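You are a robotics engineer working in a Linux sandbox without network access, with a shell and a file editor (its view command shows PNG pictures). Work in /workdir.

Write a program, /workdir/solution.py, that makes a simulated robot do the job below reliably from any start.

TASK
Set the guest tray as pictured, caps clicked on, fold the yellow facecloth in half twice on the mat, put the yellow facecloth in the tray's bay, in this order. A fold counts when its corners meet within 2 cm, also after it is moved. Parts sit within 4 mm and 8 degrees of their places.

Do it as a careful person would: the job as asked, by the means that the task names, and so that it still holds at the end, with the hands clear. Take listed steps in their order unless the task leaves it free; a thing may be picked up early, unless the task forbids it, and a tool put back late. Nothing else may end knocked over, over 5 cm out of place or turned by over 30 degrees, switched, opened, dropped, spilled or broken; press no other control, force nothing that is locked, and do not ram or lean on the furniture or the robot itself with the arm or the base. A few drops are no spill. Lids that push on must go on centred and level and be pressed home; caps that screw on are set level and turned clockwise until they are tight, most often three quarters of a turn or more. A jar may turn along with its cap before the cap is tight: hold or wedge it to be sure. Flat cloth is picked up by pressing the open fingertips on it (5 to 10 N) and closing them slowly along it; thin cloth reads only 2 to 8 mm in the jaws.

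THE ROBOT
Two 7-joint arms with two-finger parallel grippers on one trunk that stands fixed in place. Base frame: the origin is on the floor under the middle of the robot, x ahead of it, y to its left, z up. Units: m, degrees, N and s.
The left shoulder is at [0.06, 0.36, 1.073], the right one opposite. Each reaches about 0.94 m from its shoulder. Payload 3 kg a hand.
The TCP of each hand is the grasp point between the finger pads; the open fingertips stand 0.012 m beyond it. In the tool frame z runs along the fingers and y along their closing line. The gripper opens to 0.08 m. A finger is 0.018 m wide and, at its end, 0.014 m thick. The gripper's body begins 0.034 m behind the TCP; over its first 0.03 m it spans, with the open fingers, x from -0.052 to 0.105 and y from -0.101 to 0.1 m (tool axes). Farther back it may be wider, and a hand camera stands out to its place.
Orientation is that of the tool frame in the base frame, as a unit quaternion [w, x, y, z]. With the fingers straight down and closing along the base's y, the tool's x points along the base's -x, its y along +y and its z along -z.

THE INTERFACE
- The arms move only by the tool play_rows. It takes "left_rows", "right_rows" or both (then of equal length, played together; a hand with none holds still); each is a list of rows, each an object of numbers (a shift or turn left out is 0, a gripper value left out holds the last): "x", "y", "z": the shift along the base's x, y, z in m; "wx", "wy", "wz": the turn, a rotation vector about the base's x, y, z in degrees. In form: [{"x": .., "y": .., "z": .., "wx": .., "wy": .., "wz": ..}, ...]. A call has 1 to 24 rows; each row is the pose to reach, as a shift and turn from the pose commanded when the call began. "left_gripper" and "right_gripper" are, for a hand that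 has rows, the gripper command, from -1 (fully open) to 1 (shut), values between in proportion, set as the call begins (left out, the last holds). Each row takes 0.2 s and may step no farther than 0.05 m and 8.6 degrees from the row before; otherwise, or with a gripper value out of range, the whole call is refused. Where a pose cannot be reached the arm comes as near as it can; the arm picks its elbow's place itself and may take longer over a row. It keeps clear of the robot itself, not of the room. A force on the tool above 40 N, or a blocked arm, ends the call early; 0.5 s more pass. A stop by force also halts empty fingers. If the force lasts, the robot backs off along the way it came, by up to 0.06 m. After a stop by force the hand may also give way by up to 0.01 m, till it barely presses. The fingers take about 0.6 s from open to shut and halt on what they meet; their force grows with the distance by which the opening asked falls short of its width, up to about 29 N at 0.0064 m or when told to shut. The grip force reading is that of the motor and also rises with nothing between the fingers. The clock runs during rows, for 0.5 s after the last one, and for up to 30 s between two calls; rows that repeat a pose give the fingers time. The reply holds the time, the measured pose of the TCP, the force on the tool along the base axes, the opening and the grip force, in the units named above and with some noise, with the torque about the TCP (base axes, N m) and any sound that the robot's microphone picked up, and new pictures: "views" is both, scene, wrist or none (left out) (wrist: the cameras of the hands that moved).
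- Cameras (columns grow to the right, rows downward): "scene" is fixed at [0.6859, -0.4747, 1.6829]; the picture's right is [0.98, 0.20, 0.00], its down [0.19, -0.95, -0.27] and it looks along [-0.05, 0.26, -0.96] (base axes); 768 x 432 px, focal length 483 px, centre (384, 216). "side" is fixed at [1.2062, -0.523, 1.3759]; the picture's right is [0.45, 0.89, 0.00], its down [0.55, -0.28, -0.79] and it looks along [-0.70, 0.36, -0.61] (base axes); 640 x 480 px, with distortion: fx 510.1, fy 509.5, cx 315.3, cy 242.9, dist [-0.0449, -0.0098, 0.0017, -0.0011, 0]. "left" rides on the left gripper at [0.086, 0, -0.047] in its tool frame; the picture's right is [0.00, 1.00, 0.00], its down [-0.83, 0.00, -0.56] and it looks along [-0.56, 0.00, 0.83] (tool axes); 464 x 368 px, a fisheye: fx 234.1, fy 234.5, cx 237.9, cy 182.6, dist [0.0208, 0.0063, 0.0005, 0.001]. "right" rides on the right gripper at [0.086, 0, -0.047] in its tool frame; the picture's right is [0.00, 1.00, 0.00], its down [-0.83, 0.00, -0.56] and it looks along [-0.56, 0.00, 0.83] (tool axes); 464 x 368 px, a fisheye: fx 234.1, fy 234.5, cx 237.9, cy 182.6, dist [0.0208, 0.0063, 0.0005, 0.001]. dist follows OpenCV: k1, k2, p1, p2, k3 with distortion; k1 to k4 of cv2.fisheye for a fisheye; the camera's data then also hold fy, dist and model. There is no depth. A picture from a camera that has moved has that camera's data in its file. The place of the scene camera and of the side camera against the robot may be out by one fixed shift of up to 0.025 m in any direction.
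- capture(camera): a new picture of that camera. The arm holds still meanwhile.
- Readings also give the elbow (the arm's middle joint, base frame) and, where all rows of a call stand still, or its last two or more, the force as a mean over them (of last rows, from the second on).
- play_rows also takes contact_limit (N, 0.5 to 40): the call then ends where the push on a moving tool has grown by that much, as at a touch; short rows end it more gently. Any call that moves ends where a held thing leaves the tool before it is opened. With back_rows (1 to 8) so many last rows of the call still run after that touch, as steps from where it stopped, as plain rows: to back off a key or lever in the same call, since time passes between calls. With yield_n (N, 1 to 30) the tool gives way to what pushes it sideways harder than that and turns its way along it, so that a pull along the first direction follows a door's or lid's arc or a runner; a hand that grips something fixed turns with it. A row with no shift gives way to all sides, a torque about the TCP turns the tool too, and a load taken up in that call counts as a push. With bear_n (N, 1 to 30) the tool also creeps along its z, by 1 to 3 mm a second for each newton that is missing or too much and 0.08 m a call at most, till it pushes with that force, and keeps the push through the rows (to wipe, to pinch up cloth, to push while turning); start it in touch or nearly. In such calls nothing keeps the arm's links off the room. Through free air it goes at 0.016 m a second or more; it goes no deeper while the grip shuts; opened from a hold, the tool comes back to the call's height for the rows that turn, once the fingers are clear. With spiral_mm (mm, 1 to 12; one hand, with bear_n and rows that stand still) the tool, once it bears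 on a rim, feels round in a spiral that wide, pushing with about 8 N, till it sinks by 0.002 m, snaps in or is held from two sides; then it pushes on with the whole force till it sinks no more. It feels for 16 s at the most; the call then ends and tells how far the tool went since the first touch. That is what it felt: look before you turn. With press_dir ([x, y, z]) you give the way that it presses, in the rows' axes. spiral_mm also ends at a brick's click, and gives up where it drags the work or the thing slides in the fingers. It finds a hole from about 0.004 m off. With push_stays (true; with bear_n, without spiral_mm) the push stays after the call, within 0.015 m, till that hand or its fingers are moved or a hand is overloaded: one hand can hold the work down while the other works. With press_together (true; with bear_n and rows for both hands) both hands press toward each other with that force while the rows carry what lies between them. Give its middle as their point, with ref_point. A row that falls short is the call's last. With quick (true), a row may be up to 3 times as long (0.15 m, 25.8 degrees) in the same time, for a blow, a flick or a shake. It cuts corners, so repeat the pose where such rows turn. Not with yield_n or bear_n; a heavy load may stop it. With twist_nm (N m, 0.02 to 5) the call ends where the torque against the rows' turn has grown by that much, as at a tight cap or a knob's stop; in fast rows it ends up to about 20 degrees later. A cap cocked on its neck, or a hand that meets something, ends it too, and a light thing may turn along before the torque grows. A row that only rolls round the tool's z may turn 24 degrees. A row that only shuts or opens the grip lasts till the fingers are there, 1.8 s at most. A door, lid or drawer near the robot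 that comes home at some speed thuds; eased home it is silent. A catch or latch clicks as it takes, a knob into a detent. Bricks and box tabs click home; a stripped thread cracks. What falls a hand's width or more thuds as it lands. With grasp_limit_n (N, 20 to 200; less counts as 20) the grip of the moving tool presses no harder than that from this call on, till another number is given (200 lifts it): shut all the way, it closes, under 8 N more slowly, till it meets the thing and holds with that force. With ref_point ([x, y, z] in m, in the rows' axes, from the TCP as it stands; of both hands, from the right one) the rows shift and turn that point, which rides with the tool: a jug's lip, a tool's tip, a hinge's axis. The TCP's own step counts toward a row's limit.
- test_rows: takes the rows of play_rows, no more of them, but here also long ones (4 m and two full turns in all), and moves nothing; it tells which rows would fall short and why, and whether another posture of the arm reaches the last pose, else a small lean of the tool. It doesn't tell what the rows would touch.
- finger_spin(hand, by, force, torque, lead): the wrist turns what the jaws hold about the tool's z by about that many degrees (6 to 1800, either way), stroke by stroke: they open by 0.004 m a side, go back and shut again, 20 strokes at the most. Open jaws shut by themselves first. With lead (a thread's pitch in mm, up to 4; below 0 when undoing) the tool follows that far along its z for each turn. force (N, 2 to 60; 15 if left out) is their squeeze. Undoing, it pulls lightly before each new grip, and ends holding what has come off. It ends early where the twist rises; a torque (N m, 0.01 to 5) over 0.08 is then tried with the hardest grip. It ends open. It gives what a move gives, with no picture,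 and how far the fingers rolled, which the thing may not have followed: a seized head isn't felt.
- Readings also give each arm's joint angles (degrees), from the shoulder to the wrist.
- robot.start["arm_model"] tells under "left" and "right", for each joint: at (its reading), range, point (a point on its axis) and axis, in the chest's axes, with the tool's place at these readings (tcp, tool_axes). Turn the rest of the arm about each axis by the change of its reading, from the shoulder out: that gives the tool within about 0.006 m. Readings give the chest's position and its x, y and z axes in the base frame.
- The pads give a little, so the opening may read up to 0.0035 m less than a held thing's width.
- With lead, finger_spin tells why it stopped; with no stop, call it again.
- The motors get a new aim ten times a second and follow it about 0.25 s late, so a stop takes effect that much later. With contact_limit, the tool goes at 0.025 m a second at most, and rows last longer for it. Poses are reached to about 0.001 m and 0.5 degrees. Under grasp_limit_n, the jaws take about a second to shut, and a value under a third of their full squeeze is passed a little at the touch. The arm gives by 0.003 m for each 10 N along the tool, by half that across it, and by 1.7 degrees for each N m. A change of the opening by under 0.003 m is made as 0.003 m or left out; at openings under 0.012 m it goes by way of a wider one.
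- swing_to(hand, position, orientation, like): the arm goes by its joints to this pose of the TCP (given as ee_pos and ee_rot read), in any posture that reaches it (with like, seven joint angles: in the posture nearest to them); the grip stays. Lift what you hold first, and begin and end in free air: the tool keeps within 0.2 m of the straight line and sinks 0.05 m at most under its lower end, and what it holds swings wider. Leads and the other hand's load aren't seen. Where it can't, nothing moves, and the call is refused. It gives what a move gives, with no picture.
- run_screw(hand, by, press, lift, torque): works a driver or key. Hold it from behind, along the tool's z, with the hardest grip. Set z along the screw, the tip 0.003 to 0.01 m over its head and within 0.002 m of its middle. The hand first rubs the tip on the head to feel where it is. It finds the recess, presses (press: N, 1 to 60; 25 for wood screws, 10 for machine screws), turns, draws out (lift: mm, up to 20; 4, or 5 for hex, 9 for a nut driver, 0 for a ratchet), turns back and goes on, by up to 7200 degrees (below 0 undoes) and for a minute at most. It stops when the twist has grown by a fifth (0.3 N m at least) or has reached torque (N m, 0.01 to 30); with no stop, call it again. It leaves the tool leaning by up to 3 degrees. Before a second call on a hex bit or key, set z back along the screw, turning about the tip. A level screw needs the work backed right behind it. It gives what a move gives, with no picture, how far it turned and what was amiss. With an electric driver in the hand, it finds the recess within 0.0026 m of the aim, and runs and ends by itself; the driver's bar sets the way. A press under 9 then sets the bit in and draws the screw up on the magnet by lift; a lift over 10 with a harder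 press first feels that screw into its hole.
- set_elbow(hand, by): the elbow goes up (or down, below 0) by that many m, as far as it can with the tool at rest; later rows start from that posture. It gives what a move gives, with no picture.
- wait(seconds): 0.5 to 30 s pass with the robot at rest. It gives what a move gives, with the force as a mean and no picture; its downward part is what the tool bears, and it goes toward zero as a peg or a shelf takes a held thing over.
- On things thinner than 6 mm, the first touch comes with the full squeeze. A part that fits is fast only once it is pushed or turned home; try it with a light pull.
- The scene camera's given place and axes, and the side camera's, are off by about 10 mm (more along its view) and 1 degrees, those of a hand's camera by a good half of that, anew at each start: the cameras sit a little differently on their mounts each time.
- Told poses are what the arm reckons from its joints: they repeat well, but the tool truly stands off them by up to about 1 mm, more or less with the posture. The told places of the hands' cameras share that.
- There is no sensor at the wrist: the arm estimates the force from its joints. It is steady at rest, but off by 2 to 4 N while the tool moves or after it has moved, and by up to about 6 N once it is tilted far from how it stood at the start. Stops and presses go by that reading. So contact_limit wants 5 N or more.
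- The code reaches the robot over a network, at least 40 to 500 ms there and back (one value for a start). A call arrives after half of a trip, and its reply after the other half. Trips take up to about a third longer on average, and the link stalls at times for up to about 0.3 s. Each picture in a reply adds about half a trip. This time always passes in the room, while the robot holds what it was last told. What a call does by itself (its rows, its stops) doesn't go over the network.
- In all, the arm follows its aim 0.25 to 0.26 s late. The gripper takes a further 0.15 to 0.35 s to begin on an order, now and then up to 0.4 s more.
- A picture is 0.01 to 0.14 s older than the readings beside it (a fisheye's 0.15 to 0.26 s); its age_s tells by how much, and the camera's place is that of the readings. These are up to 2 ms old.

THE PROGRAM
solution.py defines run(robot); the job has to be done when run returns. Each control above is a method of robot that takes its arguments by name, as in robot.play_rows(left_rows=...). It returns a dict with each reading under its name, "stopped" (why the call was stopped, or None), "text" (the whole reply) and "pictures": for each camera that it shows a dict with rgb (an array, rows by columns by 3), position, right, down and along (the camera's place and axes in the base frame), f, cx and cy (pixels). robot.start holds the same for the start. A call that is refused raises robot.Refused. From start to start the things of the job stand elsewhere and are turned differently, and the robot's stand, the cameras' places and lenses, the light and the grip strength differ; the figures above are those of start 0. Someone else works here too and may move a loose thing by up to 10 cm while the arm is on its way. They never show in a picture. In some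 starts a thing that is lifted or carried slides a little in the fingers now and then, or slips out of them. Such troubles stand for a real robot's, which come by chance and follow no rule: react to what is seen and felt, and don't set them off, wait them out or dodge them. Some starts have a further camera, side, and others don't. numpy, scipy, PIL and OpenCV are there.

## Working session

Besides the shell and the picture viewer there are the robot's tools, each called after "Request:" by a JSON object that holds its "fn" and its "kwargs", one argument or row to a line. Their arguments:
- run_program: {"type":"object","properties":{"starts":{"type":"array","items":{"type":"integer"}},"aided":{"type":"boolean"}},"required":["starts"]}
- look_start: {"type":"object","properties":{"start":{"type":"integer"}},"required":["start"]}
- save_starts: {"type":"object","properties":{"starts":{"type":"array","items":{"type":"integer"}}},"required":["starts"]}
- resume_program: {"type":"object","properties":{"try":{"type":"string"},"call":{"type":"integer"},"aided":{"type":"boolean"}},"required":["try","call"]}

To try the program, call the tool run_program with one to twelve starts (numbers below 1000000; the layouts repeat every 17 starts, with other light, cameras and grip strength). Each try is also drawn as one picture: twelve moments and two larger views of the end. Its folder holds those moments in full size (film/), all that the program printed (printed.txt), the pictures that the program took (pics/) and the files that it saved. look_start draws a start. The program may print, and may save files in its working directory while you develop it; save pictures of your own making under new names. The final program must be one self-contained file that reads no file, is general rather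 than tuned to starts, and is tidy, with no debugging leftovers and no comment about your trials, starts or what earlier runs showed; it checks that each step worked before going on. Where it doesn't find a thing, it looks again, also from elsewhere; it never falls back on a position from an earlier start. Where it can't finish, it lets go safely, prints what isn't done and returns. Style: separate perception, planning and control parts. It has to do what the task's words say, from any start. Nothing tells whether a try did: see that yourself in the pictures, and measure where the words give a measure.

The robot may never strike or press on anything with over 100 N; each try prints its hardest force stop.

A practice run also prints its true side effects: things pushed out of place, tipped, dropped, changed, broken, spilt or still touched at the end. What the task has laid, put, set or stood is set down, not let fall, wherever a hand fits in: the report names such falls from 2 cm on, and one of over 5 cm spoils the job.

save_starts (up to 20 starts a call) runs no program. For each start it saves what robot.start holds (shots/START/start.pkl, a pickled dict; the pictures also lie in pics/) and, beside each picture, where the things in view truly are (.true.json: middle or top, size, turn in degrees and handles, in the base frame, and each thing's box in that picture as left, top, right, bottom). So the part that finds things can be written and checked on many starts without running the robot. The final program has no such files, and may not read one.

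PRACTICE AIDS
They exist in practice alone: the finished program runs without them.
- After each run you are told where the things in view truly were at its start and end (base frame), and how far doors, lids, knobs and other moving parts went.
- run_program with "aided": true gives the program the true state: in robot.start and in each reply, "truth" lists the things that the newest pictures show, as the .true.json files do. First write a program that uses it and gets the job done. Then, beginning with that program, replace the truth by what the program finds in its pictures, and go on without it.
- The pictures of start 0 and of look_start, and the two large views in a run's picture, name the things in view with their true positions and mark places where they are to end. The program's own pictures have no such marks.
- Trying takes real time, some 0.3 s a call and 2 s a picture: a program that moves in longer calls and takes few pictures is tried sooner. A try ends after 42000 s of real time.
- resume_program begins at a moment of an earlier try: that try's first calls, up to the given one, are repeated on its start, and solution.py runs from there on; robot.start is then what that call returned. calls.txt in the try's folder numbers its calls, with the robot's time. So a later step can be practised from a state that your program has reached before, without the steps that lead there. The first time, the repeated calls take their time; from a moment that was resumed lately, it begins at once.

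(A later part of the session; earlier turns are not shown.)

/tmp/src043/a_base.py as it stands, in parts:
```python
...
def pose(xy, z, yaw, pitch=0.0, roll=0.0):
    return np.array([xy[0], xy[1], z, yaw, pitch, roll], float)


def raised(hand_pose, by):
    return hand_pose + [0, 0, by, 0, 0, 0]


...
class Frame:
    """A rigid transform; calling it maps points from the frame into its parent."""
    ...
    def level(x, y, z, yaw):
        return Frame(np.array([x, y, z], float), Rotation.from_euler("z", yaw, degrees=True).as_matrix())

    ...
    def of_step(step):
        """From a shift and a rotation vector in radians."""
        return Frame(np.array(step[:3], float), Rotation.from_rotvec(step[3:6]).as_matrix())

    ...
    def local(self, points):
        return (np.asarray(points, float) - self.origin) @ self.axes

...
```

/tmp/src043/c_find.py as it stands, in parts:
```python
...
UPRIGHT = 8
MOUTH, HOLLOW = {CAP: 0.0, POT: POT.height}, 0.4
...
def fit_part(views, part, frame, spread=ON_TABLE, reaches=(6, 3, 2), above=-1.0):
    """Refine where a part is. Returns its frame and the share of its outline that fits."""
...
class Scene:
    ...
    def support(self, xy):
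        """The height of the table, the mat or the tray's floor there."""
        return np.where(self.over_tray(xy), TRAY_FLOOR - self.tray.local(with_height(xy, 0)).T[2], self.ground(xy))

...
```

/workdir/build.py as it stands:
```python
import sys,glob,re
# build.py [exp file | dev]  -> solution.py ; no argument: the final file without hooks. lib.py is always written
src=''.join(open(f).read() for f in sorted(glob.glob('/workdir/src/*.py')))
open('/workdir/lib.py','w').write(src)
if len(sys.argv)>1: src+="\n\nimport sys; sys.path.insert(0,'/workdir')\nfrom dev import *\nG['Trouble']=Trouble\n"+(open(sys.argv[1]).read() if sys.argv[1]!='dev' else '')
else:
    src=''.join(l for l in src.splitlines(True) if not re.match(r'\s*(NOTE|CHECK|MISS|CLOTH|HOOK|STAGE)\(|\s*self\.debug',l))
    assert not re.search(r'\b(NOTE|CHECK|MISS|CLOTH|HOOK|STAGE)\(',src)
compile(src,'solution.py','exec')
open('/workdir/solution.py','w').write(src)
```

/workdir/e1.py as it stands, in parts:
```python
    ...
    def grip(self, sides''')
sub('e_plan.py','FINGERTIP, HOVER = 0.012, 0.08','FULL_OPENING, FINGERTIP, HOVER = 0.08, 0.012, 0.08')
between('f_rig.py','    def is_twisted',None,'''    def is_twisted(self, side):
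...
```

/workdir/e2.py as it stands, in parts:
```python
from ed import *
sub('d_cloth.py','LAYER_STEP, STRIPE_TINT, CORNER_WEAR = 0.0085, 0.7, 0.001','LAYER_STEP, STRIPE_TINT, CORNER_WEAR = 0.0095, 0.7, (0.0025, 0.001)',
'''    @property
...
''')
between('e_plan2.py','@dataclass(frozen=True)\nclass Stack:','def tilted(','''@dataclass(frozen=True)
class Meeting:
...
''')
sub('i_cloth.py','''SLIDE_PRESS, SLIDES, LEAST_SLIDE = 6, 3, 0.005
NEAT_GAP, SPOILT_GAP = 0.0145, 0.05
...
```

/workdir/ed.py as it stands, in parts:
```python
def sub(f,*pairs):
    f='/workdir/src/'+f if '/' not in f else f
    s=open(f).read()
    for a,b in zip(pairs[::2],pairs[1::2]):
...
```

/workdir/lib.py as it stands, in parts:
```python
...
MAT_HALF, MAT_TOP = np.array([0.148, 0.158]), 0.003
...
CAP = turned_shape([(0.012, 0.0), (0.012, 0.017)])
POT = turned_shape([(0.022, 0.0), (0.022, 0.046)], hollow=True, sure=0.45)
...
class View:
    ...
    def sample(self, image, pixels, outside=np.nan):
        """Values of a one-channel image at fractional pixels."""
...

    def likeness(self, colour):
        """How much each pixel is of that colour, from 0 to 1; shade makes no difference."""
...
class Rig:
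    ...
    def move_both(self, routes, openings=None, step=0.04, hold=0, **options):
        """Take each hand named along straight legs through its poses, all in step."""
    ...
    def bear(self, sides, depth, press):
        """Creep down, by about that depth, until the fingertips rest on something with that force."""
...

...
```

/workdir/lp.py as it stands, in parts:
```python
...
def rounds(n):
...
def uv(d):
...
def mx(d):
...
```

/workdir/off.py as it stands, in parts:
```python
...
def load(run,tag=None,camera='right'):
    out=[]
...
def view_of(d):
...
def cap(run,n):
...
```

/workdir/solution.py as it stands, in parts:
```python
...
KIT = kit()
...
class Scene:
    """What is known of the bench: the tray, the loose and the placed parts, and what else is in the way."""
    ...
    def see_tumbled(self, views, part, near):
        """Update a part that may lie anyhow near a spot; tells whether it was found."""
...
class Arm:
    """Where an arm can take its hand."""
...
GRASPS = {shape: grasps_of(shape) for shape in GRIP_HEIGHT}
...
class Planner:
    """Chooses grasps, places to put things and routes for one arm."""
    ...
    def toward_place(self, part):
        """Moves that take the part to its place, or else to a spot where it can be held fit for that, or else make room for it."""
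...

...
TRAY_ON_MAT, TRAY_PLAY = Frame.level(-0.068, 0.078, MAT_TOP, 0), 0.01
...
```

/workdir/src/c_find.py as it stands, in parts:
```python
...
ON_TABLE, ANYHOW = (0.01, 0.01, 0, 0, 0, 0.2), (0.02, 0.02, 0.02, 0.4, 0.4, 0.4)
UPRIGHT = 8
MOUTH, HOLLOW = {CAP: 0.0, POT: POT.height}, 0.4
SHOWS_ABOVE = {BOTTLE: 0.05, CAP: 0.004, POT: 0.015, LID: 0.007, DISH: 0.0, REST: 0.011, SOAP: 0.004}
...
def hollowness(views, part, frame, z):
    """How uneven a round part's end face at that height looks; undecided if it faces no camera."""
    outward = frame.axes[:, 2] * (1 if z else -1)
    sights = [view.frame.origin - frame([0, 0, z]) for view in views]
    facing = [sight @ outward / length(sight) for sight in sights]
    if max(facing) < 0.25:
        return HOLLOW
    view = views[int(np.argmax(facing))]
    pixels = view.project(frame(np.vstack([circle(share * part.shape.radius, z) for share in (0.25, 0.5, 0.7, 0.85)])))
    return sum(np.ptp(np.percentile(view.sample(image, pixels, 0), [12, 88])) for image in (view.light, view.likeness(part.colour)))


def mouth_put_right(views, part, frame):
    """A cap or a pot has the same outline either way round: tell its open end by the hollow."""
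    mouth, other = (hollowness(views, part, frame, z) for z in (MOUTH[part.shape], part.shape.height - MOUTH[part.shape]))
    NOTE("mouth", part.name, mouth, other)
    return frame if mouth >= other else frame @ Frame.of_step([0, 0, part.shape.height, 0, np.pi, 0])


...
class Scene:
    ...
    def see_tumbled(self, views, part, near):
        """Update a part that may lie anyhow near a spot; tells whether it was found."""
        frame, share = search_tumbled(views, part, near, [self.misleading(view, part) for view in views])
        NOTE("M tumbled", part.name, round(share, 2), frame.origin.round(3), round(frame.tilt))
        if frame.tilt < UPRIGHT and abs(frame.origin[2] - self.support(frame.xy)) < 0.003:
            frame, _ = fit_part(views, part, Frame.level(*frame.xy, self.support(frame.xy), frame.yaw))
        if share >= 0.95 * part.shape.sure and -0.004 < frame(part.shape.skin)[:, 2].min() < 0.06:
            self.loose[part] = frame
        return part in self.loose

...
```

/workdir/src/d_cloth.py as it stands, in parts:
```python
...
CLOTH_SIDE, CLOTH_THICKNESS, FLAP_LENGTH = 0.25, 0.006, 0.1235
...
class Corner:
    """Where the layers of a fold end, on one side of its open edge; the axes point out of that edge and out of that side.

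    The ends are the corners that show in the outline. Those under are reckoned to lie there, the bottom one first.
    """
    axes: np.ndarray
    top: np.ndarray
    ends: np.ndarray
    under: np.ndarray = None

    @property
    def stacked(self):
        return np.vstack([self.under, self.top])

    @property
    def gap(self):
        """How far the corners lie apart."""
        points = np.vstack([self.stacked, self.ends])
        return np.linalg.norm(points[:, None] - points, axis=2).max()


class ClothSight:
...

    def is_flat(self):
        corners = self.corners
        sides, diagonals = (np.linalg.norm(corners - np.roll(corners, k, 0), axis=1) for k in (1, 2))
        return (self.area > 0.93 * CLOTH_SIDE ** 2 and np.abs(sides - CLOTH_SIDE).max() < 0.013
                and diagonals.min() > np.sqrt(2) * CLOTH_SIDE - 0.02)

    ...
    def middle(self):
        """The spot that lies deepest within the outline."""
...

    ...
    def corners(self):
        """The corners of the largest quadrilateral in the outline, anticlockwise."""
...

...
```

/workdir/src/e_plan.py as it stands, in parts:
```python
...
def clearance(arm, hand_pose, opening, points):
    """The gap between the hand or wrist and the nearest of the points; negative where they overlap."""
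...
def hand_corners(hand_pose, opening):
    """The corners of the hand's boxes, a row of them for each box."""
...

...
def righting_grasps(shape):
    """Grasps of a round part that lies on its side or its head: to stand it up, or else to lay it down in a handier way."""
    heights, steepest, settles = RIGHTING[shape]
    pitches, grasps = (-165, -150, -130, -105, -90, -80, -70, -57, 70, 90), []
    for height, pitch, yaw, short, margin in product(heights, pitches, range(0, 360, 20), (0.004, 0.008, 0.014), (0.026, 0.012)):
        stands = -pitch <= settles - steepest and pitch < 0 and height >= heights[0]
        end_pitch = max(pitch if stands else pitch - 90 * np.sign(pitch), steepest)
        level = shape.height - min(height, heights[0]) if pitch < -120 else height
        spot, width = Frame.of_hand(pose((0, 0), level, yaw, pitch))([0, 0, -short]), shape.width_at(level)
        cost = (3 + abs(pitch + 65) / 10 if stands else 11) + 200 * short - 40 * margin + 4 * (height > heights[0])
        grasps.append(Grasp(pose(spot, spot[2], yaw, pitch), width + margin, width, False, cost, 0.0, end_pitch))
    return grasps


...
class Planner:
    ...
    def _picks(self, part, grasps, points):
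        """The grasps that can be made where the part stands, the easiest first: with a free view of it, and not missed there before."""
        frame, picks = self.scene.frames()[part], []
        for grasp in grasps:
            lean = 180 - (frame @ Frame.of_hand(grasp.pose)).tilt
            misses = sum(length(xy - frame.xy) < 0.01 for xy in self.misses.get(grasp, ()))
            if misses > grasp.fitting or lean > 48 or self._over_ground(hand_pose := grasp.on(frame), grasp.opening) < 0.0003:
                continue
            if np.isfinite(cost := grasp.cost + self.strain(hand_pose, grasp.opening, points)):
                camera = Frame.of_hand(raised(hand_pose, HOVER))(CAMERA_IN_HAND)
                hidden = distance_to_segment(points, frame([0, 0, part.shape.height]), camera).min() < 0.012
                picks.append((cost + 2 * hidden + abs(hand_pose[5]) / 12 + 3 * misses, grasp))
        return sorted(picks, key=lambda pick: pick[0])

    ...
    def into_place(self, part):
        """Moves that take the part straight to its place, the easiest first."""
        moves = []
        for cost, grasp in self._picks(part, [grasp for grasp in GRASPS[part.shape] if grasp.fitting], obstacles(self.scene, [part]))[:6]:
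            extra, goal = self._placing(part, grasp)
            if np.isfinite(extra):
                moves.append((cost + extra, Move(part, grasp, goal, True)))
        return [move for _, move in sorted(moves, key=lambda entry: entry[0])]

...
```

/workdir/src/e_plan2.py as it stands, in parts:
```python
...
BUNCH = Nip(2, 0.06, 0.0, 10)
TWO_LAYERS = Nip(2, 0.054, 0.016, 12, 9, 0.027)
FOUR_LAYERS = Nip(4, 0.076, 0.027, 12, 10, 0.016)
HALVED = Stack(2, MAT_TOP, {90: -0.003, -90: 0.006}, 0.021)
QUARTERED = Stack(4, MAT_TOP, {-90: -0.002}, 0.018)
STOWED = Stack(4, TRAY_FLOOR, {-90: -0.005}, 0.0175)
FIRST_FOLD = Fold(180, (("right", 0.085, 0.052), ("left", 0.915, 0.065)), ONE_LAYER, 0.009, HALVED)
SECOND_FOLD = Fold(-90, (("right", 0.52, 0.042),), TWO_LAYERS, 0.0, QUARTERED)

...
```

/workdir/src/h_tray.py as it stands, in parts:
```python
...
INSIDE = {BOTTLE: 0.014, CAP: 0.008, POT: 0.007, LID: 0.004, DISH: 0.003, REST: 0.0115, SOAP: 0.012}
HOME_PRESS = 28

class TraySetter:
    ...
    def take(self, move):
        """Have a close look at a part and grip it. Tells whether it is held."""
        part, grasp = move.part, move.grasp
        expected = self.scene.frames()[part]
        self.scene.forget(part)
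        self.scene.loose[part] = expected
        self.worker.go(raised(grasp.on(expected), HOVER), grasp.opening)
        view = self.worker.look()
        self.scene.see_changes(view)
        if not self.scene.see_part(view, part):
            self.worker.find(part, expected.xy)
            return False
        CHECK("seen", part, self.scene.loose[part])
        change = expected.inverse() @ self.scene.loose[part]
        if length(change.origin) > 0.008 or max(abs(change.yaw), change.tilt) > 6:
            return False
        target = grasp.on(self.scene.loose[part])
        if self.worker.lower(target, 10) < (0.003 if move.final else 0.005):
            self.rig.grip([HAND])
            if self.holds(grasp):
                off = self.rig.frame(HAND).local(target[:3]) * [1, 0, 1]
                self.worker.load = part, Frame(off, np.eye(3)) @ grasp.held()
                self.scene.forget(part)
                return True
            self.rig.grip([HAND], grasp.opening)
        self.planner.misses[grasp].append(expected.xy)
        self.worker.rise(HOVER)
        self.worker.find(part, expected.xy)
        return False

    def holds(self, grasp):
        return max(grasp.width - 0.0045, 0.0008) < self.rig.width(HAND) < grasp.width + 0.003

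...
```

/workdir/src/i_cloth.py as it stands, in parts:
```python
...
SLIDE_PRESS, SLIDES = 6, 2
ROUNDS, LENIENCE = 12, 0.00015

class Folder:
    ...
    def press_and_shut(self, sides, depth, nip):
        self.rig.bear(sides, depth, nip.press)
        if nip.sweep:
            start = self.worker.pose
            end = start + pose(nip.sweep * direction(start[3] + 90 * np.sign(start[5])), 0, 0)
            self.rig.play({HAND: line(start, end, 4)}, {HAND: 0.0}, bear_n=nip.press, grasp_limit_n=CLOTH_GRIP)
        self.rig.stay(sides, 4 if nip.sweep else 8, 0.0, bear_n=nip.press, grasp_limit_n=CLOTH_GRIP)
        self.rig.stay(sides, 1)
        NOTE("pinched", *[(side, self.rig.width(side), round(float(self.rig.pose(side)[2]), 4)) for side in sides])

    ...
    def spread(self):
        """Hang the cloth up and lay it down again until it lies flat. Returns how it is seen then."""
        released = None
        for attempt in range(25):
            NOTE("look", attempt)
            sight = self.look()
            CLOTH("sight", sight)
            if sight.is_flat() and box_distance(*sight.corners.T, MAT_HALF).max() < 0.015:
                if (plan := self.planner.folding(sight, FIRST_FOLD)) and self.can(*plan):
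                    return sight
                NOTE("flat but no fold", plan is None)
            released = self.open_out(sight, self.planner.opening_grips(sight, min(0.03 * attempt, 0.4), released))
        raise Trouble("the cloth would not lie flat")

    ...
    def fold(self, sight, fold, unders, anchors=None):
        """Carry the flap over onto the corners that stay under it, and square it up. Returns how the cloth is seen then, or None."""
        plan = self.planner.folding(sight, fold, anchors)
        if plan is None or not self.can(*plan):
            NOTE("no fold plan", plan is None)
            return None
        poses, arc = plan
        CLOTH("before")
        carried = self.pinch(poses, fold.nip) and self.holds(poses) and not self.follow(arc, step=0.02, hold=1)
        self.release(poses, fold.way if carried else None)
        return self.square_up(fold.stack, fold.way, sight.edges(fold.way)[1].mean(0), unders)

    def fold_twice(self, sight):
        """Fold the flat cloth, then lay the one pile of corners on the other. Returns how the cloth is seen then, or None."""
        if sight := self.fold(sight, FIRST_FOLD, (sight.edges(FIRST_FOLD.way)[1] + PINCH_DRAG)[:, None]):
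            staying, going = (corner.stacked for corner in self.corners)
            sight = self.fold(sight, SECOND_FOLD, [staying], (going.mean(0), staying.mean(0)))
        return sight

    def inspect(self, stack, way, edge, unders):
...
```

```bash
cd /workdir && cp -r src /tmp/src044 && cat > e3.py <<'E'
from ed import *
sub('c_find.py','UPRIGHT = 8\n','UPRIGHT, OVERTURNED = 8, 158\n',
'MOUTH, HOLLOW = {CAP: 0.0, POT: POT.height}, 0.4','MOUTH, HOLLOW = {CAP: 0.0, POT: POT.height}, 0.33',
'for share in (0.25, 0.5, 0.7, 0.85)])))\n    return sum(np.ptp(np.percentile(view.sample(image, pixels, 0), [12, 88])) for image in (view.light, view.likeness(part.colour)))\n',
'for share in (0.15, 0.35, 0.55, 0.7)])))\n    return np.ptp(np.percentile(view.sample(view.light, pixels, 0), [8, 92]))\n\n\ndef overturned(frame, shape):\n    return frame @ Frame.of_step([0, 0, shape.height, 0, np.pi, 0])\n',
'else frame @ Frame.of_step([0, 0, part.shape.height, 0, np.pi, 0])','else overturned(frame, part.shape)',
'''        if frame.tilt < UPRIGHT and abs(frame.origin[2] - self.support(frame.xy)) < 0.003:
            frame, _ = fit_part(views, part, Frame.level(*frame.xy, self.support(frame.xy), frame.yaw))
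''','''        middle = frame([0, 0, part.shape.height / 2])
        standing = Frame.level(*middle[:2], self.support(middle[:2]), frame.yaw)
        if not UPRIGHT < frame.tilt < OVERTURNED and abs(standing.local(middle)[2] - part.shape.height / 2) < 0.003:
            frame = fit_part(views, part, standing)[0] if frame.tilt < 90 else overturned(standing, part.shape)
''')
sub('e_plan.py','pitches, grasps = (-165, -150,','pitches, grasps = (-166, -159, -150,',
'cost = (3 + abs(pitch + 65) / 10 if stands else 11) +','cost = (3 + abs(pitch + 65) / 10 if stands else 11 + 2 * (pitch < -160)) +',
'''the easiest first: with a free view of it, and not missed there before."""''','''the easiest first.

        Those are preferred that have a free view of it, keep off the cloth and have not missed it there before.
        """''',
'''                picks.append((cost + 2 * hidden +''','''                snags = clearance(self.arm, hand_pose, grasp.opening, self.scene.cloth * [1, 1, 0.2]) < 0.006
                picks.append((cost + 2 * hidden + 6 * snags +''')
sub('h_tray.py','            if self.holds(grasp):\n','            if self.holds(grasp, 0.0025 if grasp.fitting else PAD_GIVE):\n',
'''    def holds(self, grasp):
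        return max(grasp.width - 0.0045, 0.0008)''','''    def holds(self, grasp, give=PAD_GIVE):
        return max(grasp.width - give, 0.0008)''','HOME_PRESS = 28','HOME_PRESS, PAD_GIVE = 28, 0.0045')
sub('i_cloth.py','''        self.rig.bear(sides, depth, nip.press)
        if nip.sweep:''','''        """Fingertips that have come down beside the cloth are eased off the bare mat first: they would judder on it."""
        self.rig.bear(sides, depth, nip.press)
        lifts = {side: MAT_TOP + 0.0025 - hand_corners(self.rig.pose(side), nip.opening)[0, :, 2].min() for side in sides}
        if bare := [side for side in sides if lifts[side] > 0.001 and not nip.sweep]:
            self.rig.move_both({side: [raised(self.rig.pose(side), lifts[side])] for side in bare})
        if nip.sweep:''',
'if sight.is_flat() and','if sight.is_flat(np.clip(0.0015 * (attempt - 7), 0, 0.015)) and',
'for attempt in range(25):','for attempt in range(30):',
'''Returns how the cloth is seen then, or None."""
        if sight := self.fold(sight, FIRST_FOLD''','''Returns how the cloth is seen then, or None.

        The top corner must not overhang those under it: towing adds to that, and it would not show in the bay.
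        """
        if sight := self.fold(sight, FIRST_FOLD''',
'''(going.mean(0), staying.mean(0)))
        return sight
''','''(going.mean(0), staying.mean(0)))
        return sight if sight and self.corners[0].overhang < OVERHANG else None
''','ROUNDS, LENIENCE = 12, 0.00015','ROUNDS, LENIENCE, OVERHANG = 16, 0.0001, 0.006')
sub('d_cloth.py','''    def is_flat(self):
        corners''','''    def is_flat(self, pucker):
        """Whether all four corners lie out; the sides may be puckered by so much."""
        corners''',
'''(self.area > 0.93 * CLOTH_SIDE ** 2 and np.abs(sides - CLOTH_SIDE).max() < 0.013''','''(self.area > 0.93 * CLOTH_SIDE * (CLOTH_SIDE - pucker) and np.abs(sides - CLOTH_SIDE).max() < 0.013 + pucker''',
'''    @property
    def gap(self):''','''    @property
    def overhang(self):
        return np.max((self.top - self.under) @ self.axes[1])

    @property
    def gap(self):''')
sub('e_plan2.py','12, 9, 0.027)','12, 9, 0.024)','(("right", 0.52, 0.042),)','(("right", 0.58, 0.042),)',
'{-90: -0.002}, 0.018)','{-90: -0.002}, 0.0183)','{-90: -0.005}, 0.0175)','{-90: -0.005}, 0.0185)')
E
python e3.py; cat > a37.py <<'E'
import lp,numpy as np
o=[]
for n in (43,44):
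    for R in lp.rounds(n):
        if R['run']=='044_start87': continue
        E={k:[d for d in R['ev'] if d['k']==k and d['C'] is not None] for k in('F1','F2','F3')}
        if n==44 and E['F3'] and E['F2'][-1]['ok']:
            c=E['F2'][-1]['cs'][0]; v=lp.uv(E['F2'][-1])[1]; w=lp.uv(E['F3'][0])[1]
            o.append((round(((np.array(c['top'])-c['under'])@c['axes'][1]).max()),round(max(0,v[0])-v[2]),round(max(0,w[0])-w[2])))
print(sorted(o))
G=[(round(max(c['gap'] for c in d['cs']),1),round(lp.mx(d),1)) for n in(43,44) for R in lp.rounds(n) if R['run']!='044_start87' for d in R['ev'] if d['k']=='F3' and d['ok'] and d['C'] is not None]
for lo in np.arange(16,22,1): print(lo,sorted(float(t) for g,t in G if lo<=g<lo+1))
E
python a37.py; grep -n "def yaw" -A3 src/a_base.py
```

```text
[(-8, -11, -1), (-6, -9, 2), (-4, -4, 7), (-3, -5, 6), (-2, 6, 14), (-1, -2, 2), (1, -4, 0), (1, -1, 6), (1, 0, 7), (2, -4, 7), (2, -3, 5), (2, 3, 15), (3, -6, 2), (4, -4, 0), (4, -4, 4), (4, -1, 1), (4, 4, 8), (7, 9, 23), (10, 7, 15)]
16 [14.9, 15.5, 15.6, 16.1, 16.7, 18.4, 22.6]
17 [14.9, 14.9, 15.5, 15.5, 15.8, 16.0, 16.1, 16.5, 16.9, 17.4, 18.5]
18 [12.2, 14.0, 14.4, 15.0, 15.3, 16.1, 16.2, 16.5, 17.1, 17.1, 17.1, 17.5, 17.5, 18.1, 19.2, 20.0]
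19 [17.9, 18.4, 19.4]
20 [16.6, 16.7, 17.4, 17.5, 18.4, 19.1, 19.7, 19.7, 20.0, 21.6]
21 [19.3]
117:    def yaw(self):
118-        return heading(self.axes[:, 0])
119-
120-    @property
```

```bash
cd /workdir && python build.py && python -m pyflakes solution.py 2>&1 | head; wc -l solution.py; python build.py dev && ./py -c "
from off import *
print({k.height:len(v) for k,v in GRASPS.items()})
cases=pickle.load(open('/tmp/mouth.pkl','rb'))
for r,c,k,f,t in cases[-8:]:
    V=[view_of(cap(r,n)) for n in c]; S=Scene(); S.tray=TRAY_ON_MAT; S.see_tumbled(V,KIT[k],f[0][:2]); F=S.loose[KIT[k]]
    P=Planner(S,Arm(np.array([-.355,-.196,.333]))); m=P.toward_place(KIT[k]); print(r,t,round(F.tilt),[(x.grasp.pose[4],x.grasp.end_pitch) for x in m[:2]])
"
```

```text
python3.13: No module named pyflakes
2564 solution.py
{0.08: 5040, 0.017: 1428, 0.046: 2664, 0.018: 128, 0.019: 272, 0.012: 208}
044_start85 39 180 [(np.float64(-159.0), -52), (np.float64(-159.0), -52)]
044_start85 90 91 [(np.float64(-70.0), -52), (np.float64(-70.0), -52)]
044_start85 0 0 [(np.float64(0.0), None), (np.float64(0.0), None)]
044_start87 0 0 [(np.float64(0.0), None), (np.float64(0.0), None)]
044_start87 90 92 [(np.float64(-90.0), -52), (np.float64(-80.0), -52)]
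044_start87 180 180 [(np.float64(-159.0), -52), (np.float64(-159.0), -52)]
044_start87 180 180 [(np.float64(-159.0), -52), (np.float64(-159.0), -52)]
044_start93 0 0 [(np.float64(0.0), None), (np.float64(0.0), None)]
```

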